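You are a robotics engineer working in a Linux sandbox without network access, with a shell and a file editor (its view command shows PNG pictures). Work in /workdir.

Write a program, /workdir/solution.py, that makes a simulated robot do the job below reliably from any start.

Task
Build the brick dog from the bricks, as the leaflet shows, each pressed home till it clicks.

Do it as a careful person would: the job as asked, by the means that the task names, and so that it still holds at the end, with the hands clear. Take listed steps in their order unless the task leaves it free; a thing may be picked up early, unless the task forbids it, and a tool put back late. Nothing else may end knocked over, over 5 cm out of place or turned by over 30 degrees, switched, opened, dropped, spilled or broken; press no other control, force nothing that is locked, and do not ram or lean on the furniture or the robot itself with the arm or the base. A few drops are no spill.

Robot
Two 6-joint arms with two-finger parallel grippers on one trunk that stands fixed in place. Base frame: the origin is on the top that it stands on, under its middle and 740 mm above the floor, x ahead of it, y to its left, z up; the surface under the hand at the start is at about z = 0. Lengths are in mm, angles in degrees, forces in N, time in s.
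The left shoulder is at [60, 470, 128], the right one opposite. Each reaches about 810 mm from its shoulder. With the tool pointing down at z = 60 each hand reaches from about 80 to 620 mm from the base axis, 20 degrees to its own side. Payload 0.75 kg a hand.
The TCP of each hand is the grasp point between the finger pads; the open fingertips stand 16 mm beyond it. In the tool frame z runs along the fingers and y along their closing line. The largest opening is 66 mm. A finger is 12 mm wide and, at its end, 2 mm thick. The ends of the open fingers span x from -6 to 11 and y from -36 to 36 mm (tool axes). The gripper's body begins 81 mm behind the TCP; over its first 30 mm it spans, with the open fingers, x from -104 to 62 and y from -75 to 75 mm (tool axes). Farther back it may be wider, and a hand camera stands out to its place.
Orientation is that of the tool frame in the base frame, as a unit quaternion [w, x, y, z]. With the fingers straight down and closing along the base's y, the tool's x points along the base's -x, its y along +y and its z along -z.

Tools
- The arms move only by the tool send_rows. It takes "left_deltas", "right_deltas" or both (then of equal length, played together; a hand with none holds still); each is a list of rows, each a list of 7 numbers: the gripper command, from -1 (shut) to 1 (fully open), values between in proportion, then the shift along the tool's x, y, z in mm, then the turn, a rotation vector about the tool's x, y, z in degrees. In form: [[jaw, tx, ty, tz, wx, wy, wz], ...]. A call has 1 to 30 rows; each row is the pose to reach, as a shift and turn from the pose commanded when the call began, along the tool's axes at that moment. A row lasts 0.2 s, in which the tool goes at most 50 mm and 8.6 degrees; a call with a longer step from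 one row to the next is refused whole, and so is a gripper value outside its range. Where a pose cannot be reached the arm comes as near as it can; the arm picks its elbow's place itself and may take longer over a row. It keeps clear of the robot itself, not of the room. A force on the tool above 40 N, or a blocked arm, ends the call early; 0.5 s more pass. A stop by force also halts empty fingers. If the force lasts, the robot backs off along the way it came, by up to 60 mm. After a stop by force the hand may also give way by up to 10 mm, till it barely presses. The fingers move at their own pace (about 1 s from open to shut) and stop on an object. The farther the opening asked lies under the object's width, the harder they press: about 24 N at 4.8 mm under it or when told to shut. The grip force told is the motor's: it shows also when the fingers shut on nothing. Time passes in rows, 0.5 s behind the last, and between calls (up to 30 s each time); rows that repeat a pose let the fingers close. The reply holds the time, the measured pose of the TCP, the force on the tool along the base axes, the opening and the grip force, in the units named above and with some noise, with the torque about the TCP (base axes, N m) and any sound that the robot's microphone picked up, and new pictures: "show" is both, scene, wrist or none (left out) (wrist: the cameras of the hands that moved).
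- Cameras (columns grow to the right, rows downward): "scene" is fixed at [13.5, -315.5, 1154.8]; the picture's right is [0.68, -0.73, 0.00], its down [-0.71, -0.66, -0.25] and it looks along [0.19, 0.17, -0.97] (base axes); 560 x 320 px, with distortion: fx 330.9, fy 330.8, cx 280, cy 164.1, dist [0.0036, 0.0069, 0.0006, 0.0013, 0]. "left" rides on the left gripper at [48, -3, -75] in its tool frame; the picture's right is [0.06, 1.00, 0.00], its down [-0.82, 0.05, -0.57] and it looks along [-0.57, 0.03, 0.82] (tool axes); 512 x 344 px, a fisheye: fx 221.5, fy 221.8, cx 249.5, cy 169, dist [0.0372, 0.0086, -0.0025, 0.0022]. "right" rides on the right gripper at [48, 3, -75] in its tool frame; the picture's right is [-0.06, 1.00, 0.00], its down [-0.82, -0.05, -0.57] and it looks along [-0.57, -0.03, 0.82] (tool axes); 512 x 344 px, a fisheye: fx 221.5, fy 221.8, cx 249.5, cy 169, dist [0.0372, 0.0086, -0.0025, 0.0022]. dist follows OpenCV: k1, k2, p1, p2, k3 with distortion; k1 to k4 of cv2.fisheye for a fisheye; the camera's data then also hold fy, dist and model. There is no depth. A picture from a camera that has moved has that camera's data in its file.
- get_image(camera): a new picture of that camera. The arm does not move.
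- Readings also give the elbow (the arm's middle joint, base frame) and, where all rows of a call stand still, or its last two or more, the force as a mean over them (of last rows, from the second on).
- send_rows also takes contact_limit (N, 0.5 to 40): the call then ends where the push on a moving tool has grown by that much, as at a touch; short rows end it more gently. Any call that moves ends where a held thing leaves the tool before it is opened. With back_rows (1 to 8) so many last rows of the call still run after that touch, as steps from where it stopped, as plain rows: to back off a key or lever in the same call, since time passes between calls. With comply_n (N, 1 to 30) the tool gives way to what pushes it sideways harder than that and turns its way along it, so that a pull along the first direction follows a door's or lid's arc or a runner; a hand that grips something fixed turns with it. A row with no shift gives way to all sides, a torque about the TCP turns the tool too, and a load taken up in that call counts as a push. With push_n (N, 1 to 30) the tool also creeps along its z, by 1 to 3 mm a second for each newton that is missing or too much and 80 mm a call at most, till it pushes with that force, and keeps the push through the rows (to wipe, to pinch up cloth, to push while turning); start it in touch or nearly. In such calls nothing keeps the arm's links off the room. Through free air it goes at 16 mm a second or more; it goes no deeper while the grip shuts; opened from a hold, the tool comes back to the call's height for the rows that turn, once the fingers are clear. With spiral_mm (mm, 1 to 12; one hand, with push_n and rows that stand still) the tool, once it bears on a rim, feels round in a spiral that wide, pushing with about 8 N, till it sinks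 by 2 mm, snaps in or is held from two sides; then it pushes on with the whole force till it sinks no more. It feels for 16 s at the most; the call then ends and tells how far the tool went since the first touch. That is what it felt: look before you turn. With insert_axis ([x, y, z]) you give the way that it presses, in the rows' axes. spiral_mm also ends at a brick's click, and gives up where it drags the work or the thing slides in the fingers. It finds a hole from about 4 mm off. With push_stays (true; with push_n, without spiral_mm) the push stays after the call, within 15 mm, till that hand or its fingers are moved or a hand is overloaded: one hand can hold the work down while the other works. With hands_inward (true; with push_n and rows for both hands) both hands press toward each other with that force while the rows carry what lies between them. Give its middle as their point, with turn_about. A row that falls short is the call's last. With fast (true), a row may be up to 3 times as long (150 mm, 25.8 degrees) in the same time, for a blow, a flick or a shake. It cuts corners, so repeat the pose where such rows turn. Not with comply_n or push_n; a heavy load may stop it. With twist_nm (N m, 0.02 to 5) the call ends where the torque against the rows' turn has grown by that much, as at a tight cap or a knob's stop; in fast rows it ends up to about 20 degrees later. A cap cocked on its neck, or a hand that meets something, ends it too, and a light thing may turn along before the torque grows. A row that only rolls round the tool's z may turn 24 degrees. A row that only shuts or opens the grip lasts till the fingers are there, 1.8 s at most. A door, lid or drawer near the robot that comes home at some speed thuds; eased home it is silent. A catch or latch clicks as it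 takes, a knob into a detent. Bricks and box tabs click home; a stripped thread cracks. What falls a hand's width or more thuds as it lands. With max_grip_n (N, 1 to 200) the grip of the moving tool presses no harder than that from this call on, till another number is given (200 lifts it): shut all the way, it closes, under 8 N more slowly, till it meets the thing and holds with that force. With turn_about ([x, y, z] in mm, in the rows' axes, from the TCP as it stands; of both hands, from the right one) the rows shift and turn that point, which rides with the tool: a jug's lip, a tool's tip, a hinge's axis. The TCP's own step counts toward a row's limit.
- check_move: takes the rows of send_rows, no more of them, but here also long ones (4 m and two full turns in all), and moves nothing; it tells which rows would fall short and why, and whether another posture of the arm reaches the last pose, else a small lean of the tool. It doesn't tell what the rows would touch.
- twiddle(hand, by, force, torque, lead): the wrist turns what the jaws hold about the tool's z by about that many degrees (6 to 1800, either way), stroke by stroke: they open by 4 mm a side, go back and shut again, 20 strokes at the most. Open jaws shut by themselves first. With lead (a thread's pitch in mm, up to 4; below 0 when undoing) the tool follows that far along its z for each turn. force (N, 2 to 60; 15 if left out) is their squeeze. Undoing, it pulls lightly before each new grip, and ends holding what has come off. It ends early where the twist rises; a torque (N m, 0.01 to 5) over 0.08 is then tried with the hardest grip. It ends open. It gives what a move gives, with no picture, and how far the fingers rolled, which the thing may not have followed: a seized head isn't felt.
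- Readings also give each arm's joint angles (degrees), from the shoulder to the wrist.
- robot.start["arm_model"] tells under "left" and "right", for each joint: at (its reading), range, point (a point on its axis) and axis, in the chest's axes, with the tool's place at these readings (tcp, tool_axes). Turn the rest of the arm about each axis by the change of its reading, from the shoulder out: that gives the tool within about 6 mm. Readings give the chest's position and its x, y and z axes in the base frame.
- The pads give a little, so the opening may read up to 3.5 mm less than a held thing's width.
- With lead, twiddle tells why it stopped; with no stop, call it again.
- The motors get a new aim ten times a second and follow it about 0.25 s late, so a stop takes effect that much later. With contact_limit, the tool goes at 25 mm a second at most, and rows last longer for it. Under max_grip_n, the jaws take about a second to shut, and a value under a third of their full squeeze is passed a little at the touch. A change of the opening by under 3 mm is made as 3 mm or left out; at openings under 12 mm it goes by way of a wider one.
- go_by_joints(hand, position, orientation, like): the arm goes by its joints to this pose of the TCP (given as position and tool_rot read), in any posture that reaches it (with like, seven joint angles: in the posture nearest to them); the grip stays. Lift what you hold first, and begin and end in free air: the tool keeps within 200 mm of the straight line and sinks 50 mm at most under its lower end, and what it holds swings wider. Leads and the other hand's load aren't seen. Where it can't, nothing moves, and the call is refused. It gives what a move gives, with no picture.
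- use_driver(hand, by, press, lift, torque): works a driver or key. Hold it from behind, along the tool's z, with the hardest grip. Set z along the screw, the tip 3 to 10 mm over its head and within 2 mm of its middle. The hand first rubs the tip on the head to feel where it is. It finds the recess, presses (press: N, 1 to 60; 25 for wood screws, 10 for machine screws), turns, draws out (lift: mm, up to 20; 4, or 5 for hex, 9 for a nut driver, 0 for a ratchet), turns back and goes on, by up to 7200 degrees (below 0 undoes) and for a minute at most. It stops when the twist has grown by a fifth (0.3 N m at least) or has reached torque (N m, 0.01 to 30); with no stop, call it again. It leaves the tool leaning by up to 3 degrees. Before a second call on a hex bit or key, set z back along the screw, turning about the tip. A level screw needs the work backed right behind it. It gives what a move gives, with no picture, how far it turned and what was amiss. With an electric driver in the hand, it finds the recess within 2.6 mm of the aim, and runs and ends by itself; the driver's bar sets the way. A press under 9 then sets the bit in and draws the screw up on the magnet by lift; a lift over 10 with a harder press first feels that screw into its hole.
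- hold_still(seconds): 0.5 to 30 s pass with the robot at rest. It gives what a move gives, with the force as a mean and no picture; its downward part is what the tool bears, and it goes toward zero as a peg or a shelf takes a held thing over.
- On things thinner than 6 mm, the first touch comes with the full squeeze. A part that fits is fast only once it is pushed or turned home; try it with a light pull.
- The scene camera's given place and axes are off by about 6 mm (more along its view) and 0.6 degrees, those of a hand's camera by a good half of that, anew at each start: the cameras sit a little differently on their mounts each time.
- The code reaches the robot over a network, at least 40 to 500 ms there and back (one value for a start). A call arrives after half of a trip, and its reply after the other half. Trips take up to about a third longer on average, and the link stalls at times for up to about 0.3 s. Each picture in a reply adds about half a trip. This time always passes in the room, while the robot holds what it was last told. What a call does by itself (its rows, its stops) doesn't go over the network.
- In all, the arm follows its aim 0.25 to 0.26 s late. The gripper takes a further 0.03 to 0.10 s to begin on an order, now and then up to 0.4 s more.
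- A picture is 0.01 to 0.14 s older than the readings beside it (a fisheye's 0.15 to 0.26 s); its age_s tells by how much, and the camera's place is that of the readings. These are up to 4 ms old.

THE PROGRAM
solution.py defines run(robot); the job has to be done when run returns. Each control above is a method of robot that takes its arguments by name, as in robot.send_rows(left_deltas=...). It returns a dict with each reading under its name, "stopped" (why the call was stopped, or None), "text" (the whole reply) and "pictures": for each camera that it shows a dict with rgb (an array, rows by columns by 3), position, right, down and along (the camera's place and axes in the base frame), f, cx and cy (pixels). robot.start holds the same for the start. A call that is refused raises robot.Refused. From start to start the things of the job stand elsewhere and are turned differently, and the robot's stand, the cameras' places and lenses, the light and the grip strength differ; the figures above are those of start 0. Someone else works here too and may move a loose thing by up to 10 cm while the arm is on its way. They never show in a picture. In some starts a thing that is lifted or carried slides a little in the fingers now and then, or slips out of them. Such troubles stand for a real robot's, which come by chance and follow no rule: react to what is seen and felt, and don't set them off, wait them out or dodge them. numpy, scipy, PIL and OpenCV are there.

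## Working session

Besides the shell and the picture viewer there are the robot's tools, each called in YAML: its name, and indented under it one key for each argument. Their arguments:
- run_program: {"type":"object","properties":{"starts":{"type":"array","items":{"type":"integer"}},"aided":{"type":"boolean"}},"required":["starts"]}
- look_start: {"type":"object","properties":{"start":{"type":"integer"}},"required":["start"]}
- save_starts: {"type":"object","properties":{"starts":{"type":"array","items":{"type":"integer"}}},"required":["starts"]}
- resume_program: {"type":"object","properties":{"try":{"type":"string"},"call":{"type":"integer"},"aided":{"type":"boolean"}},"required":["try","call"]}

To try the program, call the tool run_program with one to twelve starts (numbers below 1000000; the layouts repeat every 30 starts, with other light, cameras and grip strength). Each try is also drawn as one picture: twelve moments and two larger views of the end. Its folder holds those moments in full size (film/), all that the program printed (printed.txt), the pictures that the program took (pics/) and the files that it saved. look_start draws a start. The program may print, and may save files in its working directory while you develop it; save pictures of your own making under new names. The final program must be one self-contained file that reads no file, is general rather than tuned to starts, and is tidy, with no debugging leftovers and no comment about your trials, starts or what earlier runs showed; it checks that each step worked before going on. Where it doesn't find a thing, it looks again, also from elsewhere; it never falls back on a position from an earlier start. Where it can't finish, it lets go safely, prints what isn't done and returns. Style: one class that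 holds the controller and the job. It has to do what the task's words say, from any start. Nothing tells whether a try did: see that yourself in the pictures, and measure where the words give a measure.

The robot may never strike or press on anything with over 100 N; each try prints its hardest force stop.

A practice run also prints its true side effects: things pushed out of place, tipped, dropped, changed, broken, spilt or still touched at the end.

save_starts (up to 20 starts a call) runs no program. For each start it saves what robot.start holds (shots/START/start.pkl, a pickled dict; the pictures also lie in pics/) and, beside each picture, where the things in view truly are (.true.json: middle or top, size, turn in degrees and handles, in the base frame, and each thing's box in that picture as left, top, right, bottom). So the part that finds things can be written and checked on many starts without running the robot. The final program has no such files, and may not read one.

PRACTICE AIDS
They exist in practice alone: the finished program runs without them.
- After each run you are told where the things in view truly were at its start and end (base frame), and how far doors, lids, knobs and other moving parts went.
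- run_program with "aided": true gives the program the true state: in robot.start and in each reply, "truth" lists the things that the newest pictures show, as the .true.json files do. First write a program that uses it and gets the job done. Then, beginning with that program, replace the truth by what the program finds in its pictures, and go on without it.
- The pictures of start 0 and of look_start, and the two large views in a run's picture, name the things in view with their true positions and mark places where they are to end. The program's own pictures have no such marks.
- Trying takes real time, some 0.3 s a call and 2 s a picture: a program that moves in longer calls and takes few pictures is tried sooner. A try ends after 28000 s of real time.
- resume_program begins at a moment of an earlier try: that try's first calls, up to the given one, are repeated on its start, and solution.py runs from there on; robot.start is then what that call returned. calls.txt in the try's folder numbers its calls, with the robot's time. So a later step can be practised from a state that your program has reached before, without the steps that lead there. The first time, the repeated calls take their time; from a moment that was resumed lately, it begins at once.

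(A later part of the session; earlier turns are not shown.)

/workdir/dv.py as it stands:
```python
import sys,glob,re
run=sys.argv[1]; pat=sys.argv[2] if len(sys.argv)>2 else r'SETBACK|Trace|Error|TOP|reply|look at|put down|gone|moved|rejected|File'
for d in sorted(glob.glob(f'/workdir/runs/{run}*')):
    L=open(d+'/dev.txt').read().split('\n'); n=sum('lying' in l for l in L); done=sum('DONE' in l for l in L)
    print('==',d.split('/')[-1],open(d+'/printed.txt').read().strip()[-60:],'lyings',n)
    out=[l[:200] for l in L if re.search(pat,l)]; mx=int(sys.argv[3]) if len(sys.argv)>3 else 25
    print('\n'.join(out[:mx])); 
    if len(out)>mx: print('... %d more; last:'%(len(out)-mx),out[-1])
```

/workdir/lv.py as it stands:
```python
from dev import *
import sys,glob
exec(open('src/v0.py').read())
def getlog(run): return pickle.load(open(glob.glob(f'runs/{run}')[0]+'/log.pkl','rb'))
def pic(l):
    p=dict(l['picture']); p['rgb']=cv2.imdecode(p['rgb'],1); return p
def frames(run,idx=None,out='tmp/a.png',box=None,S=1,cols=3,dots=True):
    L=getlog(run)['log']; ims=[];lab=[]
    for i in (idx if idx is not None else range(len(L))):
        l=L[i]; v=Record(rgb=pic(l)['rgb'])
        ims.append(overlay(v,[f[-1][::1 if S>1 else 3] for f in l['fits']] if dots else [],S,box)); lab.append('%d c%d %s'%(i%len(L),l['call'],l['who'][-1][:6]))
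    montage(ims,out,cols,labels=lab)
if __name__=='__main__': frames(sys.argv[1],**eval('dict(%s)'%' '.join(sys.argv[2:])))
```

```bash
cd /workdir && cat src/j0.py
```

```text
ARM_SPREAD = np.array([1.5, 1.5, 1.5, 2, 2, 2.5, 1, 1, 0.7, 0.7, 0.7, 0.2, 0.2, 0.3, 2, 2, 2, 0.4, 0.4, 0.5])
ARM_DRIFT = np.r_[0.03, 0.03, 0.04, 0.06, 0.06, 0.06, np.zeros(8), 0.15, 0.15, 0.15, 0, 0, 0]
SIGHT_NOISE = np.diag(np.array([0.15, 0.15, 0.3, 0.12, 0.12, 0.08]) ** 2)
DITHER = np.array([0.3, 0, 0.8, 0.5, 0.5, 0.5])
STIFFNESS, PRESS_STEP = np.array([4900, 4900, 4900, 2500, 2500, 2500]), 5.0
DETOUR, MOST_SURVEYS = 4.0, 3
SURVEY_ROWS = {'left': (110, 340), 'right': (-110, -320, -500)}
SURVEY_VIEWS = ((290, 6), (330, 24), (230, -8), (230, -30))

class Setback(Exception):
    """Something that another attempt may put right."""

def bend(chain, q, errors):
    out = q + errors[:6]
    out[1:3] += errors[6:8] * forward(chain, q)[1][2, 1:3] * 180 / np.pi / 400
    return out

def true_tool(chain, q, errors):
    return from_twist(errors[14:]) @ forward(chain, bend(chain, q, errors))[0] @ from_twist(errors[8:14])

def slopes(function, x, step=0.01):
    y = function(x)
    return np.array([(function(x + d) - y) / step for d in np.eye(len(x)) * step]).T

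def resting_lead(chain, q, rising=0):
    """How far the command has to lead the joints to bear the arm's weight, and the shoulder's friction on the way up or down."""
    lever = np.abs(forward(chain, q)[1][2, 1:3]) * 180 / np.pi
    return np.array([0, -0.0022 * lever[0] * (1 + 0.55 * rising), -0.0013 * lever[1], 0, 0, 0])

def joint_path(chain, start, goal, pace):
    gap = max(np.linalg.norm(forward(chain, q)[1][:3] @ (goal - start)) for q in (start, goal))
    twist = max(np.linalg.norm(forward(chain, q)[1][3:] @ (goal - start)) for q in (start, goal))
    count = int(np.ceil(max(gap / pace, twist / min(7.5, pace / 2)) - 1e-3))
    return list(np.linspace(start, goal, count + 1)[1:])

class BrickDog:
    def __init__(self, robot):
        self.robot = robot
        self.state, self.cov = np.zeros(0), np.zeros((0, 0))
        self.dog, self.loose, self.leaflets, self.fence, self.clicks = None, [], [], (0, 0), 0
        self.steps, self.dog_seen, self.surveys = leaflet_steps(), False, 0
        start = robot.start
        chest = pose(start['chest position'], Rotation.from_matrix(np.array(start['chest axes'], float).T).as_matrix())
        self.arms = [Record(hand=hand, side=side, chain=make_chain(start['arm_model'][hand], chest), jaw=1.0, q=None,
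                            held=None, exact=False, parked=False, slots=self.add_state(np.zeros(20), ARM_SPREAD))
                     for hand, side in (('left', 1), ('right', -1))]
        self.read(start)
        for arm in self.arms:
            view = make_view(start['pictures'][arm.hand])
            arm.mount = inverse(fit_fingers(view, inverse(view.camera) @ arm.reading, arm.width).T)
            arm.command = arm.q.copy()

    # Belief: one Kalman filter holds the errors of both arms and the places of all things.

    def add_state(self, values, spread):
        slots = len(self.state) + np.arange(len(values))
        self.state, self.cov = np.r_[self.state, values], np.pad(self.cov, (0, len(values)))
        self.cov[slots, slots] = np.square(spread)
        return slots

    def read(self, reply):
        self.pictures = dict(reply.get('pictures') or {})
        self.clicks += reply['text'].count('click')
        for arm in self.arms:
            arm.reading = quaternion_pose(reply[arm.hand + '_position'], reply[arm.hand + '_tool_rot'])
            arm.width, arm.push = reply[arm.hand + '_grip_width'], reply[arm.hand + '_wrist_force'][2]
            told = np.array(reply[arm.hand + '_joint angles'], float)[JOINTS]
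            q = solve_joints(arm.chain, arm.reading, told)
            q = told if q is None or np.abs(q - told).max() > 1 else q
            if arm.q is not None:
                self.cov[arm.slots, arm.slots] += ARM_DRIFT ** 2 * np.linalg.norm(q - arm.q) / 30
            arm.q = q

    def tool(self, arm, q=None):
        return true_tool(arm.chain, arm.q if q is None else q, self.state[arm.slots])

    def place_of(self, thing):
        x, y, yaw = self.state[thing.slots]
        return flat(x, y, 0, yaw)

    def set_place(self, thing, place, spread=15.0):
        self.state[thing.slots] = [*place[:2, 3], heading(place)]
        self.cov[thing.slots], self.cov[:, thing.slots] = 0, 0
        self.cov[thing.slots, thing.slots] = spread ** 2

    def new_thing(self, kind, place, **more):
        thing = Record(kind=kind, parts=[(shape(kind), np.eye(4))], slots=self.add_state(np.zeros(3), 1), **more)
        self.set_place(thing, place)
        return thing

    def prediction(self, arm, thing):
        """Where the camera should see the thing, and how that depends on the belief."""
        slots = np.r_[arm.slots, thing.slots]
        def seen(x):
            return inverse(true_tool(arm.chain, arm.q, x[:20]) @ arm.mount) @ flat(x[20], x[21], 0, x[22])
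        T = seen(self.state[slots])
        A = slopes(lambda x: to_twist(inverse(T) @ seen(x)), self.state[slots])
        return Record(T=T, A=A, slots=slots, S=A @ self.cov[np.ix_(slots, slots)] @ A.T)

    def update(self, arm, view, thing, fit):
        """Takes in a fitted pose. One far from the belief means that the thing was moved."""
        before = self.state.copy(), self.cov.copy()
        for _ in range(2):
            expected = self.prediction(arm, thing)
            S = expected.S + 2 * np.linalg.inv(fit.H) + SIGHT_NOISE
            surprise = to_twist(inverse(expected.T) @ fit.free)
            if surprise @ np.linalg.solve(S, surprise) < 36:
                gain = self.cov[:, expected.slots] @ expected.A.T @ np.linalg.inv(S)
                self.state += gain @ surprise
                self.cov -= gain @ S @ gain.T
                view.camera = self.tool(arm) @ arm.mount
                thing.seen = view.camera @ fit.T
                return True
            self.set_place(thing, view.camera @ fit.T)
        self.state, self.cov = before
        return False

    # Seeing

    def look(self, arm):
        picture = self.pictures.pop(arm.hand, None) or self.robot.get_image(camera=arm.hand)['pictures'][arm.hand]
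        return make_view(picture, self.tool(arm) @ arm.mount)

    def covers(self, arm, T, thing=None):
        """What may hide a thing whose pose in the camera's frame is T, in the thing's frame."""
        tool = inverse(T) @ inverse(arm.mount)
        covers = finger_covers(tool, arm.width)
        if arm.held and arm.held is not thing:
            covers.append((shape(arm.held.kind), tool @ arm.grip))
        if self.dog and self.dog is not thing:
            dog = tool @ inverse(self.tool(arm)) @ self.place_of(self.dog)
            covers += [(s, dog @ place) for s, place in self.dog.parts[1:]]
        return covers

    def measure(self, arm, view, thing, T, slack=None):
        """Fits the thing from the pose T in the camera's frame; with slack (mm), also from where its colours lie."""
        upright = np.sqrt(np.diag(self.prediction(arm, thing).S)[2:5]) + [0.7, 0.4, 0.4]
        starts = [T]
        if slack is not None:
            starts.append(fit_borders(view, T, thing.parts, self.covers(arm, T, thing), (slack, slack, *upright, slack)).T)
        fits = [fit_edges(view, start, thing.parts, self.covers(arm, start, thing), (5, 5, *upright, 5)) for start in starts]
        return max(fits, key=lambda fit: fit.match)

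    def sight(self, arm, view, thing, looseness=0.1):
        """Finds a known thing near its believed place."""
        self.cov[thing.slots, thing.slots] += looseness ** 2
        expected = self.prediction(arm, thing)
        fit = self.measure(arm, view, thing, expected.T, 4 + 2 * np.sqrt(expected.S[0, 0] + expected.S[1, 1]))
        return fit.match > 0.35 and fit.count > (300 if thing is self.dog else 40) and self.update(arm, view, thing, fit)

    def check_grip(self, arm, view):
        """Measures how the brick sits in the fingers. It can slide and turn only between the pads."""
        if arm.width < arm.held.width - 7:
            raise Setback('the brick has left the fingers')
        s, fits = shape(arm.held.kind), []
        centre = pose(apply(arm.grip, np.array([0, 0, s.height / 2])))
        parts = [(s, inverse(centre) @ arm.grip)]
        spread = (4, 1, 4, 1, 6, 4 if s.form == 'round' else 1)
        for shift, tilt in [((0, 0, 0), 0)] + [((x, 0, z), tilt) for x in (0, -4, 4) for z in (0, -3, 4) for tilt in (0, -12, 12)]:
            guess = centre @ pose(shift, turn(y=tilt))
            fits.append(fit_edges(view, inverse(arm.mount) @ guess, parts, finger_covers(inverse(guess), arm.width), spread))
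            if fits[0].match > arm.held.match - 0.08:
                break
        best = max(fits, key=lambda fit: fit.match)
        arm.grip, arm.held.match = arm.mount @ best.T @ parts[0][1], best.match
        return best

    def hidden(self, arm, view, parts=()):
        tool = self.tool(arm)
        hulls = [apply(tool, hull) for hull in finger_hulls(arm.width)]
        if arm.held:
            hulls.append(apply(tool @ arm.grip, hull_points(arm.held.kind)))
        return shadow_mask(view, hulls + [apply(self.place_of(self.dog) @ place, hull_points(s.kind)) for s, place in parts])

    def spot_dog(self, arm, view, looseness=0.1):
        if self.dog and is_below(view, self.place_of(self.dog)[:3, 3]) and self.sight(arm, view, self.dog, looseness):
            return True
        guess = plate_guess(view, self.hidden(arm, view))
        if guess is None or guess.share < 0.3 or not is_below(view, np.array([guess.x, guess.y])):
            return False
        dog = self.dog or self.new_thing('base', flat(guess.x, guess.y, 0, guess.yaw))
        known = self.state[dog.slots[2]]
        yaw = known + wrap(guess.yaw - known, 180)
        fits = [self.measure(arm, view, dog, inverse(view.camera) @ flat(guess.x, guess.y, 0, yaw + half), 15)
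                for half in (0, 180)[:len(dog.parts)]]
        fit = max(fits, key=lambda f: f.match)
        if fit.match > 0.35 and fit.count > 600 and self.update(arm, view, dog, fit):
            self.dog = dog
            return True
        return False

    def scan(self, arm):
        """Takes a picture and brings the list of loose bricks up to date."""
        view = self.look(arm)
        self.dog_seen |= self.spot_dog(arm, view)
        hidden = self.hidden(arm, view, self.dog.parts if self.dog else ())
        for thing in self.loose:
            thing.fresh = thing.noticed = False
        for blob in sorted(blobs(view, hidden), key=lambda blob: blob.cut):
            self.note_blob(arm, view, blob)
        self.loose = [thing for thing in self.loose if thing.fresh or not self.is_gone(view, hidden, thing)]
        return view, hidden

    def is_gone(self, view, hidden, thing):
        place = self.place_of(thing)
        others = [body for other in self.loose if other is not thing and (other.fresh or other.known > thing.known)
                  for body in self.solids_of(other)]
        if distances(others + self.fixtures(), apply(place, np.array([[0, 0, 6.0]])))[0] < (0 if thing.known else 5):
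            return True
        uv = project(view, apply(inverse(view.camera) @ place, box_surface([(-8, 8), (-8, 8), (6, 6)], 4)))
        if thing.noticed or not is_below(view, place[:3, 3]) or not sample(view.usable * (hidden == 0).astype(np.uint8), uv, cv2.INTER_NEAREST).all():
            return False
        return sample(view.colour[CHANNEL['wood']], uv).mean() > 0.8

    def note_blob(self, arm, view, blob):
        centre, eye = on_level(view, blob.centre, 10)[0], view.camera[:3, 3]
        if not is_below(view, centre) or distances(self.fixtures(), centre[None])[0] < 3:
            return
        def gap(thing):
            return np.linalg.norm(self.state[thing.slots[:2]] - centre[:2])
        whole = blob.cut < 0.05
        thing = min((t for t in self.loose if t.colours == blob.colours and not (whole and t.fresh)), key=gap, default=None)
        if thing is None or gap(thing) > (28 if whole and thing.known else 45):
            kind = next(kind for kind in KINDS if KINDS[kind][0] in blob.colours and KINDS[kind][1] < 4)
            thing = self.new_thing(kind, pose(centre), colours=blob.colours, votes={}, known=False, fresh=False,
                                   detail=0.0, looks=0, banned=[], misfits={})
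            self.loose.append(thing)
        thing.noticed = True
        if not whole:
            return
        upright = np.sqrt(np.diag(self.prediction(arm, thing).S)[2:5]) + [1, 0.5, 0.5]
        guesses = identify(view, blob, self.covers(arm, inverse(view.camera)), (5, 5, *upright, 5))
        detail = view.K[0, 0] / np.linalg.norm(centre - eye)
        thing.detail = max(thing.detail, detail)
        thing.misfits = {kind: min(misfit, thing.misfits.get(kind, np.inf)) for kind, misfit in blob.misfits.items()}
        for kind in {g.kind for g in guesses}:
            lag = guesses[0].score - max(g.score for g in guesses if g.kind == kind)
            thing.votes[kind] = thing.votes.get(kind, 0) + detail ** 4 * np.exp(-2 * lag)
        best = next((g for g in guesses if g.kind == max(thing.votes, key=thing.votes.get)), None)
        if best is None:
            return
        offset = self.state[thing.slots[2]] - heading(view.camera @ best.fit.T)
        T = best.fit.T @ flat(0, 0, 0, offset - wrap(offset, symmetry(best.kind)))
        if not thing.known or thing.kind != best.kind:
            thing.kind, thing.parts, thing.known = best.kind, [(shape(best.kind), np.eye(4))], True
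            self.set_place(thing, view.camera @ T)
        fit = self.measure(arm, view, thing, T)
        thing.fresh = fit.count > 0 and self.update(arm, view, thing, fit)

    # Room to move

    def fixtures(self):
        solids = [solid(np.eye(4), (3000, 3000), -1), solid(np.eye(4), (27, 27), 2000, 27), solid(np.eye(4), (48, 48), 50, 48)]
        for arm in self.arms:
            solids += [solid(flat(*arm.chain.shoulder[:2], 0, yaw), (100, 41), 15) for yaw in (0, 45, 90, 135)]
            solids += [solid(flat(*arm.chain.shoulder[:2], 0, 0), (r, r), top, r) for r, top in ((66, 70), (52, 170))]
        return solids + self.leaflets

    def solids_of(self, thing, place=None):
        place = self.place_of(thing) if place is None else place
        return [body for s, part in thing.parts for body in part_solids(s, place @ part)]

    def obstacles(self, skip=None, later=()):
        """Everything that the hand has to stay clear of, with the given steps already built."""
        things = [thing for thing in self.loose if thing is not skip and thing.detail > 0] + [self.dog] * bool(self.dog)
        solids = [body for thing in things for body in self.solids_of(thing)]
        solids += [body for step in later for body in part_solids(shape(step.kind), self.place_of(self.dog) @ step.site)]
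        known = np.array([(450, -520)] + [self.state[thing.slots[:2]] for thing in self.loose if thing.known])
        self.fence = max(self.fence[0], known[:, 0].max() + 85), min(self.fence[1], known[:, 1].min() - 85)
        walls = [solid(pose((self.fence[0] + 500, 0, 0)), (500, 3000), 2000), solid(pose((0, self.fence[1] - 500, 0)), (3000, 500), 2000)]
        return solids + walls + self.fixtures()

    def joints_for(self, arm, target, seed=None):
        errors = self.state[arm.slots]
        target = inverse(from_twist(errors[14:])) @ target @ inverse(from_twist(errors[8:14]))
        if np.linalg.norm(apply(target, np.array([0, 0, -WRIST])) - arm.chain.shoulder) > STRETCH:
            return None
        bent = solve_joints(arm.chain, target, seed)
        if bent is None:
            return None
        q = bent - errors[:6]
        q += bent - bend(arm.chain, q, errors)
        return q if (q > arm.chain.limits[:, 0] + 2.5).all() and (q < arm.chain.limits[:, 1] - 2.5).all() else None

    def allowed(self, arm, target):
        """Near the robot's own body, asks whether the arm may go to a pose, with a little to spare."""
        inward = [(centre - target[:3, 3]) * [1, 1, 0] for centre in (arm.chain.shoulder, np.zeros(3))]
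        nearest = min(inward, key=np.linalg.norm)
        if np.linalg.norm(nearest) > 215:
            return True
        q = self.joints_for(arm, pose(4 * unit(nearest)) @ target)
        if q is None:
            return False
        row = to_twist(inverse(forward(arm.chain, arm.command)[0]) @ forward(arm.chain, q)[0])
        return 'no clear posture' not in self.robot.check_move(**{arm.hand + '_deltas': [[arm.jaw, *row.tolist()]]})['text']

    def reach(self, arm, target, seed=None, pivot=None):
        """Joints for the target, leaning about the pivot as far as the arm's length makes it necessary."""
        pivot = target[:3, 3] if pivot is None else pivot
        outward = unit((pivot - arm.chain.shoulder) * [1, 1, 0])
        for lean in range(0, 46, 3):
            q = self.joints_for(arm, turned_about(target, pivot, turn(*np.cross(outward, [0, 0, 1]) * lean)), seed)
            if q is not None:
                return q
        raise Setback('a pose is out of reach')

    # Moving

    def play(self, arm, path, show=False):
        """Sends joint poses as rows. Returns False if the call was cut short."""
        for first in range(0, len(path), 22):
            part = path[first:first + 22]
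            back = inverse(forward(arm.chain, arm.command)[0])
            rows = [[arm.jaw, *to_twist(back @ forward(arm.chain, q)[0]).tolist()] for q in part]
            pictures = 'wrist' if show and first + 22 >= len(path) else 'none'
            reply = self.robot.send_rows(**{arm.hand + '_deltas': rows}, show=pictures)
            self.read(reply)
            arm.command, arm.parked = part[-1].copy(), False
            if reply['stopped'] or 'out of reach' in reply['text']:
                arm.command, arm.exact = arm.q.copy(), False
                return False
        return True

    def synchronise(self, arm):
        """After a stop the commanded pose is known only roughly; a move by joints sets it anew."""
        q = arm.q + resting_lead(arm.chain, arm.q)
        T = forward(arm.chain, q)[0]
        x, y, z, w = Rotation.from_matrix(T[:3, :3]).as_quat().tolist()
        self.read(self.robot.go_by_joints(hand=arm.hand, position=T[:3, 3].tolist(), orientation=[w, x, y, z],
                                          like=np.insert(q, 2, 0).tolist()))
        arm.command, arm.exact = q, True

    def follow(self, arm, waypoints, pace=35.0, show=False):
        path = [arm.command]
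        for last, q in zip([arm.q] + waypoints, waypoints):
            path += joint_path(arm.chain, path[-1], q + resting_lead(arm.chain, q, np.sign(last[1] - q[1])), pace)
        arm.lead = resting_lead(arm.chain, waypoints[-1], -1)
        if not self.play(arm, path[1:] + path[-1:], show):
            raise Setback('a move was stopped')

    def load_points(self, arm):
        points = hand_points(max(arm.width, (arm.jaw + 1) * OPENING / 2))
        if arm.held:
            s = shape(arm.held.kind)
            points = np.vstack([points, apply(arm.grip, box_surface([*np.c_[-s.half, s.half], (0, s.height)], 16))])
        return points

    def via(self, arm, q, height, radius):
        """The pose of q, raised to a height and drawn in toward the shoulder."""
        T = self.tool(arm, q)
        out = (T[:3, 3] - arm.chain.shoulder) * [1, 1, 0]
        shift = unit(out) * (np.clip(np.linalg.norm(out), *radius) - np.linalg.norm(out)) + [0, 0, max(0, height - T[2, 3])]
        return self.reach(arm, pose(shift) @ T, q)

    def route(self, arm, goal):
        """The lowest way to the goal with room to spare, so that whatever slips falls only a little."""
        solids, points, best = self.obstacles(), self.load_points(arm), None
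        def room(q):
            return clearance(solids, self.tool(arm, q), points)
        wanted = min(20, room(arm.q) - 2, room(goal) - 2)
        for height in (65, 90, 120, 150, 180, 210, 240):
            for radius in ((0, 999), (230, 420), (280, 320)):
                ends = [[self.via(arm, q, height, r) for r in ((0, 999), radius)] for q in (arm.q, goal)]
                waypoints = ends[0] + ends[1][::-1] + [goal]
                legs = [joint_path(arm.chain, a, b, 25) for a, b in zip([arm.q] + waypoints, waypoints)]
                spare = min(room(q) - (wanted if k in (0, 4) else 20) for k, leg in enumerate(legs) for q in leg + [goal] * (k == 4))
                if best is None or spare > best[0] + 1:
                    best = spare, waypoints
                if spare >= 0:
                    return waypoints
        if best[0] < -17:
            raise Setback('there is no free way')
        return best[1]

    def travel(self, arm, goal, show=True):
        for other in self.arms:
            if other is not arm:
                self.park(other)
        self.go(arm, goal, show)

    def go(self, arm, goal, show=False):
        self.follow(arm, self.route(arm, goal), 28.0 if arm.held else 40.0, show and arm.exact)
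        if not arm.exact:
            self.synchronise(arm)

    def park(self, arm):
        if not arm.parked:
            self.go(arm, self.reach(arm, down(280, 450 * arm.side, 230, 0)))
            arm.parked = True

    def survey(self):
        views, self.surveys = [], self.surveys + 1
        if self.surveys > MOST_SURVEYS:
            raise RuntimeError('a piece is nowhere to be seen')
        for arm in self.arms[::-1]:
            for row, y in enumerate(SURVEY_ROWS[arm.hand]):
                for x, pitch in SURVEY_VIEWS[::-1 if row % 2 else 1]:
                    self.travel(arm, self.reach(arm, down(x, y, 230, 0) @ pose(rotation=turn(y=-pitch))))
                    views.append((arm, arm.q, *self.scan(arm)))
        self.leaflets = []
        for arm, q, view, hidden in views:
            view.camera = self.tool(arm, q) @ arm.mount
            self.leaflets += [leaflet_solid(*foot) for foot in sheet_feet(view, hidden)]
```

```bash
cd /workdir && cat src/j1.py
```

```text
    def look_at(self, centre, heights, twist=0, arms=None):
        """Takes a hand over a point of the table and scans from there. Returns the arm."""
        solids = self.obstacles()
        arms = arms or sorted(self.arms, key=lambda arm: np.linalg.norm(centre - arm.chain.shoulder))
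        for arm, height, offset in product(arms, heights, (0, 45, -45, 90, -90, 135, -135, 180)):
            bearing = np.degrees(np.arctan2(*(centre - arm.chain.shoulder)[1::-1]))
            try:
                q = self.reach(arm, down(*centre[:2], height, bearing + offset + twist) @ pose((-10, 0, 0)), pivot=centre)
                if clearance(solids, self.tool(arm, q), self.load_points(arm)) > 12 and self.allowed(arm, self.tool(arm, q)):
                    self.travel(arm, q)
                    self.scan(arm)
                    return arm
            except Setback:
                self.withdraw(arm)

    def find(self, kind, count=1):
        """Loose bricks of a kind. Looks closer, and then everywhere again, as long as there are too few."""
        def promise(thing):
            distance = np.linalg.norm(self.state[thing.slots[:2]] - self.state[self.dog.slots[:2]])
            return -thing.misfits.get(kind, 3.5) - 2.5 * thing.looks - distance / 300 - 3 * thing.known * thing.detail ** 2
        for least in (-6, -9, -11):
            for _ in range(15):
                found = [thing for thing in self.loose if thing.known and thing.kind == kind]
                if len(found) >= count:
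                    return found
                doubtful = max((thing for thing in self.loose if KINDS[kind][0] in thing.colours
                                and not (thing.known and thing.kind == kind)), key=promise, default=None)
                if doubtful is None or promise(doubtful) < least:
                    break
                doubtful.looks += 1
                self.look_at(self.place_of(doubtful)[:3, 3], (105, 140, 180, 230), 100 * (doubtful.looks - 1))
            if least > -11:
                self.survey()
        raise Setback('the %s is not to be found' % kind)

    def find_dog(self, arms=None):
        self.dog_seen = False
        for twist in (0, 120, 240) if self.dog else ():
            if not self.dog_seen:
                self.look_at(self.place_of(self.dog)[:3, 3], (230, 260), twist, arms)
        if not self.dog_seen:
            self.survey()
        if not self.dog_seen:
            raise Setback('the plate is not to be found')

    # Planning

    def strain(self, arm, tool, width, solids):
        """How awkward it is to come down to a pose of the hand; infinite if it can't be done."""
        high = self.joints_for(arm, raised(tool, 27))
        q = None if high is None else self.joints_for(arm, tool, high)
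        room = -1 if q is None else clearance(solids, raised(tool, 2), hand_points(width + 8))
        if room < 0.5:
            return np.inf
        stretch = np.linalg.norm(apply(tool, np.array([0, 0, -WRIST])) - arm.chain.shoulder)
        return max(0, 4.5 - room) + (max(0, stretch - 560) / 22) ** 2 + (max(0, 230 - stretch) / 40) ** 2 + (abs(q[5]) / 165) ** 4

    def best_site(self, arm, step, held, width, solids):
        """The step's site, turned by the piece's symmetry to suit the hand's pose in the piece's frame."""
        sites = [step.site @ flat(0, 0, 0, yaw) for yaw in range(0, 360, symmetry(step.kind))]
        options = [(self.strain(arm, self.place_of(self.dog) @ site @ held, width, solids), site) for site in sites]
        return min(options, key=lambda option: option[0])

    def best_pick(self, thing, place, solids, step=None, limit=np.inf):
        """The easiest grasp of a brick; with a step, one that also sets it there."""
        best = None
        for way in grasps(thing.kind):
            for arm in self.arms:
                if way.cost >= limit or (step and not way.level) or (arm.hand, id(way)) in thing.banned:
                    continue
                cost = way.cost + self.strain(arm, place @ way.tool, way.span, solids)
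                if step and cost < limit:
                    cost += self.best_site(arm, step, way.held, way.width, solids)[0]
                if cost < limit and self.allowed(arm, place @ way.tool):
                    best, limit = Record(thing=thing, arm=arm, way=way, cost=cost), cost
        return best

    def easiest(self, step, solids):
        """What the step costs with the best of all grasps."""
        best = np.inf
        for way, arm in product(grasps(step.kind), self.arms):
            if way.level and way.cost < best:
                best = min(best, way.cost + self.best_site(arm, step, way.held, way.width, solids)[0])
        return best

    def plan_pick(self, things, step=None):
        for goal, limit in ((step, self.easiest(step, self.obstacles()) + DETOUR), (None, np.inf)) if step else ((None, np.inf),):
            plans = [self.best_pick(thing, self.place_of(thing), self.obstacles(thing), goal, limit) for thing in things]
            if any(plans):
                return min(filter(None, plans), key=lambda plan: plan.cost)
        raise Setback('there is no way to grasp the %s' % things[0].kind)

    def free_place(self, arm, step):
        """A place on the table where this arm can put its brick and one arm can take it on to its step."""
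        thing, now = arm.held, self.obstacles()
        then = self.obstacles(later=self.steps[len(self.dog.parts) - 1:step.number])
        limit, here, best = self.easiest(step, then) + DETOUR, self.tool(arm)[:3, 3], None
        points = apply(np.eye(4), box_surface([*np.c_[-shape(thing.kind).half, shape(thing.kind).half], (5, 5)], 8))
        spots = np.array([(x, y, 5.0) for x in range(90, 440, 20) for y in range(-480, 200, 20)])
        room = np.minimum(distances([s for s in then if s.top > 0], spots), 70)
        site = apply(self.place_of(self.dog), step.site[:3, 3])
        builder = min(self.arms, key=lambda other: np.linalg.norm(site - other.chain.shoulder))
        far = np.max([np.linalg.norm((spots - other.chain.shoulder)[:, :2], axis=1) for other in (arm, builder)], 0)
        worth = room - np.maximum(far - 480, 0) * 0.4 - np.linalg.norm(spots - here, axis=1) * 0.03 - 1000 * (room < 30)
        for rank, k in enumerate(np.argsort(-worth)[:60]):
            for yaw in range(0, 360, 30):
                place = flat(*spots[k, :2], 0, yaw)
                if distances([s for s in now if s.top > 0], apply(place, points)).min() < 14:
                    continue
                cost = self.strain(arm, place @ inverse(arm.grip), thing.width, now)
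                bound = (best.cost if best else limit + 6) - cost
                plan = bound > 0 and self.best_pick(thing, place, then, step, min(bound, limit))
                if plan:
                    best = Record(place=place, cost=cost + plan.cost)
            if best and best.cost < limit - DETOUR + 1.5 + 0.5 * rank:
                break
        if best is None:
            raise Setback('there is no free place on the table')
        return best.place

    # Fine moves

    def shake_in(self, arm, target, show=False):
        """Comes to rest at a pose. The joints stick, so they are shaken less and less, and their lead is learnt."""
        goal = self.joints_for(arm, target, arm.q)
        if goal is None:
            raise Setback('a pose is out of reach')
        path = joint_path(arm.chain, arm.command, goal + arm.lead, 6)
        if not self.play(arm, path + [goal + arm.lead + (-1) ** k * (1 - k / 10) * DITHER for k in range(11)], show):
            raise Setback('a move was stopped')
        arm.lead += 0.6 * (goal - arm.q)
        return pose_gap(target, self.tool(arm))

    def settle(self, arm, target, tolerance, tries=4):
        for _ in range(tries):
            gap = self.shake_in(arm, target)
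            if (np.abs(gap[:3]) < tolerance).all():
                return True
        return False

    def set_jaw(self, arm, width):
        arm.jaw = float(np.clip(2 * width / OPENING - 1, -1, 1))
        self.play(arm, [arm.command] * 2)

    def roomy_opening(self, tool, width, solids):
        rooms = {extra: clearance(solids, raised(tool, 3), hand_points(width + extra)) for extra in (8, 11, 14, 17)}
        return width + max(rooms, key=lambda extra: min(rooms[extra], extra / 2))

    def lift(self, arm, height, show=False):
        self.follow(arm, [self.reach(arm, raised(self.tool(arm), h), arm.q) for h in (min(height, 25), height)], 9, show)

    def withdraw(self, arm):
        """Gets the hand up into free air after something went wrong."""
        if arm.held and arm.width < arm.held.width - 7:
            arm.held = None
        if clearance(self.obstacles(), self.tool(arm), self.load_points(arm)) < 15 or not arm.exact:
            if not arm.held:
                self.set_jaw(arm, max(arm.width, (arm.jaw + 1) * OPENING / 2))
            self.lift(arm, 40)
        if not arm.held:
            arm.jaw = 1.0

    # Handling

    def pick(self, things, step=None):
        """Goes to the best of the bricks and takes it. Returns the arm, or None if the close look changed the plan."""
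        plan = self.plan_pick(things, step)
        arm, thing, way, kind = plan.arm, plan.thing, plan.way, plan.thing.kind
        def above(height):
            return raised(self.place_of(thing) @ way.tool, height)
        for height in (80, 50):
            before = self.place_of(thing)
            self.travel(arm, self.reach(arm, above(height), pivot=before[:3, 3]))
            view, _ = self.scan(arm)
            if not any(thing is other for other in self.loose) or thing.kind != kind:
                return None
            if not thing.fresh and not self.sight(arm, view, thing, 2.0):
                thing.known, thing.votes = False, {}
                return None
            if np.abs(to_twist(inverse(before) @ self.place_of(thing))).max() > 12:
                return None
        solids = self.obstacles(thing)
        if self.strain(arm, above(0), way.span, solids) == np.inf:
            return None
        thing.banned.append((arm.hand, id(way)))
        opening = self.roomy_opening(above(0), way.span, solids)
        arm.jaw = 2 * opening / OPENING - 1
        thin = shape(kind).height == PLATE
        self.follow(arm, [self.reach(arm, above(27), arm.q)], 12)
        self.shake_in(arm, above(14 if thin else 23), show=True)
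        before = self.place_of(thing)
        if not self.sight(arm, self.look(arm), thing) or np.abs(to_twist(inverse(before) @ self.place_of(thing))).max() > 4:
            raise Setback('the %s is not under the fingers' % kind)
        if not self.settle(arm, above(0), (2, 2, 0.8 if thin else 1.5)) and abs(pose_gap(above(0), self.tool(arm))[2]) > 3:
            raise Setback('the fingers do not get down beside the %s' % kind)
        arm.grip = inverse(self.tool(arm)) @ self.place_of(thing)
        nominal = inverse(way.held)
        arm.grip = pose(nominal[:3, 3] + (arm.grip[:3, 3] - inverse(way.tool)[:3, 3]) * [1, 0, 1], nominal[:3, :3])
        self.set_jaw(arm, 0)
        if abs(arm.width - way.width + 1) > 4:
            self.set_jaw(arm, opening)
            raise Setback('the fingers missed the %s' % kind)
        arm.held, thing.width, thing.match = thing, way.width, 0.6
        self.loose = [other for other in self.loose if other is not thing]
        self.lift(arm, 30, show=True)
        self.check_grip(arm, self.look(arm))
        return arm

    def release(self, arm, solids):
        self.set_jaw(arm, self.roomy_opening(self.tool(arm), arm.held.width, solids))
        arm.held = None
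        self.lift(arm, 40)
        arm.jaw = 1.0

    def put_down(self, arm, step):
        thing, place = arm.held, self.free_place(arm, step)
        self.travel(arm, self.reach(arm, raised(place @ inverse(arm.grip), 45)))
        self.check_grip(arm, self.scan(arm)[0])
        solids = self.obstacles()
        if self.strain(arm, place @ inverse(arm.grip), thing.width, solids) == np.inf:
            raise Setback('the place on the table is not free')
        self.follow(arm, [self.reach(arm, raised(place @ inverse(arm.grip), 12), arm.q)], 12)
        self.settle(arm, place @ inverse(arm.grip), (5, 5, 1.5), 3)
        self.set_place(thing, self.tool(arm) @ arm.grip, 2.0)
        self.release(arm, solids)
        thing.banned = []
        self.loose.append(thing)

    def take_stock(self, arm, site, looseness=1.0):
        """Sees the dog and the held brick in one picture. Returns how the brick lies from its site."""
        view = self.look(arm)
        self.check_grip(arm, view)
        self.dog_seen = self.spot_dog(arm, view, looseness)
        return lying_of(Record(kind=arm.held.kind, site=site), inverse(self.dog.seen @ site) @ self.tool(arm) @ arm.grip)

    def press(self, arm, above, first, most):
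        """Pushes straight down on a brick that stands so far above its seat, harder step by step, then eases off.
        Ends at the click, where the fingers slide, or at a force: the first until the studs are in, then the most."""
        start, clicks, force = self.tool(arm), self.clicks, 0
        for _ in range(20):
            force = max(force, arm.push)
            depth = start[2, 3] - self.tool(arm)[2, 3]
            goal = self.joints_for(arm, raised(start, -depth), arm.q)
            if self.clicks > clicks or goal is None or depth > above + 2 or arm.push > (most if above - depth < 3.4 else first):
                break
            torque = -forward(arm.chain, arm.q)[1][2] * 180 / np.pi * PRESS_STEP
            if not self.play(arm, [arm.command + torque / STIFFNESS + 0.5 * (goal - arm.q)]):
                break
        self.play(arm, joint_path(arm.chain, arm.command, arm.q + resting_lead(arm.chain, arm.q), 8) or [arm.command])
        return force

    def touch_down(self, arm, target, beside):
        """Lands on a pose: all joints but the shoulder are shaken to their last angles just above it, coming from
        beside it, until they are right; then the shoulder alone lowers the hand."""
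        goal, start = (self.joints_for(arm, T, arm.q) for T in (target, beside))
        if goal is None or start is None:
            raise Setback('the site is out of reach')
        J = forward(arm.chain, goal)[1]
        rise = np.eye(6)[1] / J[2, 1]
        lead = resting_lead(arm.chain, goal, -1)
        for count in range(8):
            path = [goal + 4 * rise + lead + (1 - k / 10) * ((-1) ** k * DITHER + start - goal) for k in range(11)]
            if not self.play(arm, joint_path(arm.chain, arm.command, path[0], 4)[:-1] + path):
                raise Setback('a move was stopped')
            height = J[2] @ (arm.q - goal)
            miss = arm.q - goal - height * rise
            if np.linalg.norm(J[:2] @ miss) < 0.45 + 0.04 * count:
                break
            lead -= miss * [1, 0, 1, 1, 1, 1] / (count + 1.5)
        self.play(arm, list(np.linspace(arm.command, arm.command - height * rise + [0, 0.35, 0, 0, 0, 0], 6)[1:]), show=True)

    def attach(self, arm, step, site):
        """Sets the held brick on its studs and presses it. Returns whether it is on."""
        def over(height, shift):
            return self.dog.seen @ pose((*shift, height)) @ site @ inverse(arm.grip)
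        for height in (55, 30, 15):
            self.dog.seen = before = self.place_of(self.dog) if height > 15 else self.dog.seen
            if height > 15:
                self.travel(arm, self.reach(arm, over(height, 3 * step.away)))
            else:
                if self.strain(arm, over(0, (0, 0)), arm.held.width, self.obstacles()) == np.inf:
                    return False
                if step.away.any():
                    self.shake_in(arm, over(29, 4 * step.away))
                self.follow(arm, [self.reach(arm, over(height, 4 * step.away), arm.q)], 5, show=True)
            self.take_stock(arm, site, 0.1 if height > 15 else 1.0)
            if not self.dog_seen:
                raise Setback('the plate is not where it was')
            if np.abs(to_twist(inverse(before) @ self.dog.seen)).max() > 12:
                return False
        clicks, bias = self.clicks, np.zeros(2)
        for attempt in range(10):
            aim = 0.7 * COMPASS[7 * attempt % 24] * (attempt > 3) - 0.6 * step.away - bias
            self.touch_down(arm, over(STUD_HEIGHT, aim), over(STUD_HEIGHT, aim + 3 * step.away))
            lying = self.take_stock(arm, site)
            if lying.above < STUD_HEIGHT + 1:
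                bias = np.clip(bias + 0.3 * lying.shift, -1, 1)
            for aside in (1.3, 0.5):
                if self.clicks > clicks or lying.aside > aside:
                    break
                force = self.press(arm, lying.above, 29 if lying.aside < 0.5 else 16, 29)
                lying = lying if self.clicks > clicks else self.take_stock(arm, site)
                if force > 26 or lying.above < 1:
                    break
            caught = self.clicks > clicks or (lying.above < 3.3 and lying.aside < 1) or (lying.above < 4.2 and lying.aside < 0.5)
            if not caught:
                landed = arm.q
                self.follow(arm, [self.reach(arm, over(15, 3 * step.away), arm.q)], 5, show=True)
                self.take_stock(arm, site)
                caught = not self.dog_seen
                if caught:
                    self.follow(arm, [landed], 3)
            if caught:
                solids, step.clicked = self.obstacles(), self.clicks > clicks
                self.dog.parts.append((shape(step.kind), step.site))
                self.release(arm, solids)
                return True
        raise Setback('the %s does not find its studs' % step.kind)

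    def standing(self, arm, step):
        """How the piece of a step lies on the dog, or None if it isn't there."""
        view = self.look(arm)
        if not self.spot_dog(arm, view, 1.0):
            self.dog_seen = False
            raise Setback('the plate is not where it was')
        T = inverse(view.camera) @ self.dog.seen @ step.site
        fits = [fit_edges(view, T @ pose((0, 0, z)), [(shape(step.kind), np.eye(4))], self.covers(arm, T), (2, 2, 3, 2, 2, 2)) for z in (0, 3)]
        fit = max(fits, key=lambda fit: fit.match)
        return lying_of(step, inverse(T) @ fit.T) if fit.match > 0.35 else None

    def press_from_above(self, step):
        """A brick that slid in the fingers before it clicked is pushed home with the fingertips on its studs."""
        studs, solids = shape(step.kind).studs, self.obstacles()
        tools = [down(*studs.mean(0) + [0, 0, STUD_HEIGHT], yaw) @ pose(rotation=turn(y=pitch)) @ pose(-TIP)
                 for pitch in (0, 8, -8, 16, -16) for yaw in (0, 180)]
        def cost(option):
            arm, tool = option
            return self.strain(arm, raised(self.place_of(self.dog) @ step.site @ tool, 3), 6, solids) + 15 * abs(tool[0, 2])
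        arm, tool = min(product(self.arms, tools), key=cost)
        self.travel(arm, self.reach(arm, raised(self.place_of(self.dog) @ step.site @ tool, 30)))
        lying = self.standing(arm, step)
        if lying is None or lying.aside > 1.5:
            self.dog.parts.pop()
            raise Setback('the %s has come off again' % step.kind)
        arm.jaw = 2 * 14 / OPENING - 1
        target, clicks = self.dog.seen @ step.site @ tool, self.clicks
        self.follow(arm, [self.reach(arm, raised(target, 15), arm.q)], 5)
        self.touch_down(arm, raised(target, lying.above), raised(target, lying.above))
        self.press(arm, lying.above, 38, 38)
        step.pushes += 1
        step.clicked = self.clicks > clicks or (lying.above < 0.6 and step.pushes > 1)
        self.lift(arm, 30)
        arm.jaw = 1.0

    # The job

    def make_room(self, step):
        """Moves aside a brick that would be too hard to grasp once the dog beside it has grown. Returns whether it did."""
        for thing in self.loose:
            uses = [later for later in self.steps[step.number + 1:] if thing.known and later.kind == thing.kind]
            place = self.place_of(thing)
            if not uses or thing.looks > 5 or np.linalg.norm((place - self.place_of(self.dog))[:2, 3]) > 200:
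                continue
            now, then = (self.best_pick(thing, place, self.obstacles(thing, self.steps[step.number:end]))
                         for end in (step.number, min(step.number + 1, uses[-1].number)))
            if now and (then is None or then.cost > now.cost + 3):
                thing.looks += 2
                arm = self.pick([thing])
                if arm:
                    self.put_down(arm, uses[-1])
                return True
        return False

    def advance(self, step):
        """Does the next thing that the step needs."""
        arm = next((arm for arm in self.arms if arm.held), None)
        if not self.dog_seen:
            self.find_dog(arm and [arm])
        if len(self.dog.parts) > step.number + 1:
            return self.press_from_above(step)
        if arm is None and not self.make_room(step):
            arm = self.pick(self.find(step.kind), step)
        if arm is None:
            return
        solids = self.obstacles()
        cost, site = self.best_site(arm, step, inverse(arm.grip), arm.held.width, solids)
        if arm.held.kind == step.kind and cost < self.easiest(step, solids) + DETOUR + 1:
            self.attach(arm, step, site)
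        else:
            self.put_down(arm, next(later for later in self.steps[step.number:] if later.kind == arm.held.kind))

    def choose_direction(self):
        """The plate is the same either way round: the dog faces the way that is easier to build."""
        totals = []
        for _ in range(2):
            self.state[self.dog.slots[2]] += 180
            totals.append(sum(min(20, self.easiest(step, self.obstacles(later=self.steps[:step.number]))) for step in self.steps))
        self.state[self.dog.slots[2]] += 180 * (totals[0] < totals[1])

    def build(self):
        self.find_dog()
        self.choose_direction()
        for step in self.steps:
            for _ in range(20):
                try:
                    if not step.clicked:
                        self.advance(step)
                except Setback as trouble:
                    self.report(trouble)
                    for arm in self.arms:
                        self.withdraw(arm)
            if not step.clicked:
                raise Setback('the %s is not on' % step.kind)
        for arm in self.arms:
            self.park(arm)

    def report(self, trouble):
        print('Trying again:', trouble)
```

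```bash
cd /workdir && for s in 3 5; do echo == $s; grep -n "" runs/025_start$s/dev.txt | sed -n '/DONE 15/,$p' | cut -c1-230 | cut -d: -f2- | head -60; done; ls runs | tail -20; cat dd.py tr.py
```

```text
== 3
[621 1504] DONE 15 orange 2x2 True right
[621 1504] plan black slope [ 124.07  -29.08 -110.38] right cost 0.0/0.0 yaw 0 z [ 0.  0. -1.] refused 523
[622 1509]   reply None ['stops so far: 1, the hardest at 41 N']
[623 1512]   reply None ['stops so far: 1, the hardest at 41 N']
[624 1514]   reply None ['stops so far: 1, the hardest at 41 N']
[625 1517]   reply None ['stops so far: 1, the hardest at 41 N']
[626 1520]   reply None ['stops so far: 1, the hardest at 41 N']
[627 1522]   reply None ['stops so far: 1, the hardest at 41 N']
[628 1524]   reply None ['stops so far: 1, the hardest at 41 N']
[629 1529]   reply None ['stops so far: 1, the hardest at 41 N']
[630 1532]   reply None ['stops so far: 1, the hardest at 41 N']
[631 1535]   reply None ['stops so far: 1, the hardest at 41 N']
[632 1536]   reply None ['stops so far: 1, the hardest at 41 N']
[633 1540]   reply None ['stops so far: 1, the hardest at 41 N']
[634 1544]   reply None ['stops so far: 1, the hardest at 41 N']
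[635 1545]   reply None ['stops so far: 1, the hardest at 41 N']
[635 1545]   lying aside 0.58 above 3.71 [-0.23 -0.53  3.69 -0.11  0.09  0.03] F 0.4 n 2 m 0.60 0.59
[636 1546]   reply None ['stops so far: 1, the hardest at 41 N']
[637 1547]   reply None ['stops so far: 1, the hardest at 41 N']
[638 1548]   reply None ['stops so far: 1, the hardest at 41 N']
[639 1549]   reply None ['heard: click', 'stops so far: 1, the hardest at 41 N']
[640 1550]   reply None ['stops so far: 1, the hardest at 41 N']
[640 1550]   press True 2/1.0 6/1.3 14/3.4 15/3.4 2/3.4
[641 1551]   reply None ['stops so far: 1, the hardest at 41 N']
[642 1553]   reply None ['stops so far: 1, the hardest at 41 N']
[642 1553] DONE 16 black slope True right
[642 1553] plan black slope [ 211.78  127.85 -119.58] right cost 3.3/1.8 yaw 0 z [-0.28  0.   -0.96] refused 523
[643 1559]   reply None ['stops so far: 1, the hardest at 41 N']
[644 1561]   reply None ['stops so far: 1, the hardest at 41 N']
[645 1563]   reply None ['stops so far: 1, the hardest at 41 N']
[646 1566]   reply None ['stops so far: 1, the hardest at 41 N']
[647 1570]   reply None ['stops so far: 1, the hardest at 41 N']
[648 1572]   reply None ['stops so far: 1, the hardest at 41 N']
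[649 1576]   reply None ['stops so far: 1, the hardest at 41 N']
[650 1579]   reply None ['stops so far: 1, the hardest at 41 N']
[650 1579]   settle False 4 [ 0.69  0.39  1.69  0.29 -0.17  0.06]
[651 1580]   reply None ['stops so far: 1, the hardest at 41 N']
[652 1582]   reply None ['stops so far: 1, the hardest at 41 N']
[653 1588]   reply None ['stops so far: 1, the hardest at 41 N']
[654 1592]   reply None ['stops so far: 1, the hardest at 41 N']
[654 1592]   grip 0.53 161 [ 0.38 -0.04 -0.53 -0.05  1.78  0.16]
[655 1594]   reply None ['stops so far: 1, the hardest at 41 N']
[656 1598]   reply None ['stops so far: 1, the hardest at 41 N']
[657 1599]   reply None ['stops so far: 1, the hardest at 41 N']
[658 1603]   reply None ['stops so far: 1, the hardest at 41 N']
[659 1606]   reply None ['stops so far: 1, the hardest at 41 N']
[660 1609]   reply None ['stops so far: 1, the hardest at 41 N']
[661 1611]   reply None ['stops so far: 1, the hardest at 41 N']
[661 1611]   lying aside 0.43 above 4.41 [ 0.4   0.12  4.43  0.01 -0.14  0.12] F 2.2 n 3 m 0.54 0.62
[662 1612]   reply None ['stops so far: 1, the hardest at 41 N']
[663 1613]   reply None ['stops so far: 1, the hardest at 41 N']
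[664 1614]   reply None ['stops so far: 1, the hardest at 41 N']
[665 1614]   reply None ['heard: click', 'stops so far: 1, the hardest at 41 N']
[666 1615]   reply None ['heard: pop', 'stops so far: 1, the hardest at 41 N']
[666 1615]   press True 5/1.3 8/2.9 10/5.0 16/5.5 3/5.5
[667 1617]   reply None ['stops so far: 1, the hardest at 41 N']
[668 1619]   reply None ['stops so far: 1, the hardest at 41 N']
[668 1619] DONE 17 black slope True right
[669 1623]   reply None ['stops so far: 1, the hardest at 41 N']
== 5
[735 3741] DONE 15 orange 2x2 True right
[735 3741] plan black slope [ 451.61 -175.16   26.58] right cost 0.3/0.0 yaw 180 z [ 0.  0. -1.] refused 9929
[743 3762]   grip 0.52 187 [-1.16 -0.08 -0.83  0.03 -3.42  0.15]
[750 3784]   lying aside 1.20 above 4.45 [ 1.07  0.43  4.47  0.23 -0.13 -0.22] F 2.9 n 2 m 0.61 0.59
[753 3787]   reply None ['heard: click, pop']
[754 3788]   press True 4/4.3 15/4.4 18/5.5 0/5.3
[756 3792] DONE 16 black slope True right
[756 3792] plan black slope [ 263.31  273.98 -149.6 ] left cost 1.9/1.8 yaw 0 z [-0.28  0.   -0.96] refused 9929
[764 3813]   grip 0.47 162 [ 0.49  0.19 -1.36  0.09  3.03 -0.14]
[765 3819]   grip 0.40 154 [ 1.03 -0.26  0.78 -0.1   6.42 -0.07]
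[766 3823]   grip 0.44 151 [-0.38  0.1   0.98 -0.05 -9.38 -0.15]
[771 3838]   lying aside 0.38 above 2.97 [ 0.36 -0.01  3.03 -0.24 -0.45  0.14] F -4.5 n 2 m 0.51 0.53
[774 3842]   press True 1/1.3 7/3.8 -6/3.6
[776 3845] DONE 17 black slope True left
015_start0
016_start0
017_start0
017_start28
018_start0
019_start0
020_start0
020_start1
021_start0
022_start0
022_start1
022_start2
023_start0
024_start0
025_start0
025_start1
025_start3
025_start4
025_start5
025_start6
import sys,re
L=open('/workdir/runs/%s/dev.txt'%sys.argv[1]).read().split('\n'); a,b=int(sys.argv[2]),int(sys.argv[3]); last=None;n=0
for l in L:
    m=re.match(r'\[(\d+) ',l); c=int(m.group(1)) if m else c
    if a<=c<=b and "None ['stops so far" not in l and (len(sys.argv)<5 or re.search(sys.argv[4],l)):
        k=re.sub(r'^\[.*?\] ','',l)
        if k==last: n+=1; continue
        if n: print('   x',n+1)
        last=k;n=0; print(re.sub(r' +',' ',l)[:150])
from lv import *
run=sys.argv[1]; a,b=int(sys.argv[2]),int(sys.argv[3]); pat=sys.argv[4]
import re
for l in getlog(run)['log']:
    if a<=l['call']<=b and l['truth']:
        T=l['truth']; T=T if isinstance(T,list) else sum((v if isinstance(v,list) else v['things'] for v in T.values()),[])
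        if len(sys.argv)>5: print(T[0]); break
        print(l['call'],l['who'][-1],'; '.join('%s %s %s'%(NAMES.get(t['name'],t['name']),np.round(t['centre'],1),{k:v for k,v in t.items() if k in('yaw','tilt')}) for t in T if re.search(pat,NAMES.get(t['name'],t['name']))))
```

```bash
cd /workdir && python dv.py 025 "SETBACK|Error|put down" 14 | cut -c1-170; cat runs/025_start*/printed.txt; grep -h "heard" runs/025*/dev.txt | sed 's/.*heard/heard/; s/, .stops.*//' | sort | uniq -c; cat lv.py | head -30
```

```text
== 025_start0 parts 14 clicks 14 t 2451.0 cpu 285 lyings 39
[359 791] put down
[371 823] put down
[383 1004] put down
[395 1148] put down
[407 1203] put down
[443 1488] put down
[455 1520] put down
[467 1628] put down
[479 1718] put down
[494 1777] put down
[539 1985] SETBACK a move was stopped
[616 2153] SETBACK the black round does not find its studs
[663 2246] SETBACK the black round has come off again
    raise RuntimeError('a piece is nowhere to be seen')
... 1 more; last: RuntimeError: a piece is nowhere to be seen
== 025_start1 parts 17 clicks 17 t 1624.5 cpu 128 lyings 40
[567 1340] put down
[579 1374] put down
[596 1482] SETBACK a pose is out of reach
[599 1490] SETBACK a pose is out of reach
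[602 1498] SETBACK a pose is out of reach
[605 1507] SETBACK a pose is out of reach
[608 1515] SETBACK a pose is out of reach
[611 1523] SETBACK a pose is out of reach
[614 1532] SETBACK a pose is out of reach
[617 1540] SETBACK a pose is out of reach
[620 1548] SETBACK a pose is out of reach
[623 1556] SETBACK a pose is out of reach
[626 1564] SETBACK a pose is out of reach
[629 1572] SETBACK a pose is out of reach
... 6 more; last: [647 1622] SETBACK a pose is out of reach
== 025_start3 parts 18 clicks 18 t 1622.7 cpu 140 lyings 30
[493 1154] put down
[506 1190] put down
[584 1389] put down
[596 1421] put down
== 025_start4 parts 6 clicks 6 t 3980.0 cpu 727 lyings 8
[183 399] SETBACK a move was stopped
[194 431] put down
[207 465] put down
[219 495] put down
[231 590] put down
[243 669] put down
[255 701] put down
[267 794] put down
[279 871] put down
[291 903] put down
[303 996] put down
[315 1077] put down
[327 1108] put down
[365 1346] put down
... 19 more; last: [599 3846] put down
== 025_start5 parts 18 clicks 18 t 3850.8 cpu 495 lyings 23
[148 343] SETBACK the plate is not where it was
[150 350] SETBACK the plate is not where it was
[193 451] put down
[205 483] put down
[217 642] put down
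[229 754] put down
[241 806] put down
[253 914] put down
[265 962] put down
[329 1369] put down
[372 1465] put down
[384 1497] put down
[396 1629] put down
[408 1728] put down
... 11 more; last: [673 3572] SETBACK a move was stopped
== 025_start6 parts 5 clicks 5 t 565.8 cpu 232 lyings 8
[176 411] put down
[188 449] put down
[188 449] SETBACK there is no free way
[189 467] put down
[189 467] SETBACK there is no free way
[190 484] put down
[190 484] SETBACK there is no free way
[191 494] put down
[203 530] put down
[203 530] SETBACK there is no free way
[204 566] put down
[204 566] SETBACK there is no free way
[204 566] put down
[204 566] SETBACK there is no free way
... 24 more; last: [204 566] SETBACK there is no free way
parts 14 clicks 14 t 2451.0 cpu 285
parts 17 clicks 17 t 1624.5 cpu 128
parts 18 clicks 18 t 1622.7 cpu 140
parts 6 clicks 6 t 3980.0 cpu 727
parts 18 clicks 18 t 3850.8 cpu 495
parts 5 clicks 5 t 565.8 cpu 232
     24 heard: click'
      1 heard: click, pop']
      2 heard: pop'
from dev import *
import sys,glob
exec(open('src/v0.py').read())
def getlog(run): return pickle.load(open(glob.glob(f'runs/{run}')[0]+'/log.pkl','rb'))
def pic(l):
    p=dict(l['picture']); p['rgb']=cv2.imdecode(p['rgb'],1); return p
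def frames(run,idx=None,out='tmp/a.png',box=None,S=1,cols=3,dots=True):
    L=getlog(run)['log']; ims=[];lab=[]
    for i in (idx if idx is not None else range(len(L))):
        l=L[i]; v=Record(rgb=pic(l)['rgb'])
        ims.append(overlay(v,[f[-1][::1 if S>1 else 3] for f in l['fits']] if dots else [],S,box)); lab.append('%d c%d %s'%(i%len(L),l['call'],l['who'][-1][:6]))
    montage(ims,out,cols,labels=lab)
if __name__=='__main__': frames(sys.argv[1],**eval('dict(%s)'%' '.join(sys.argv[2:])))
```

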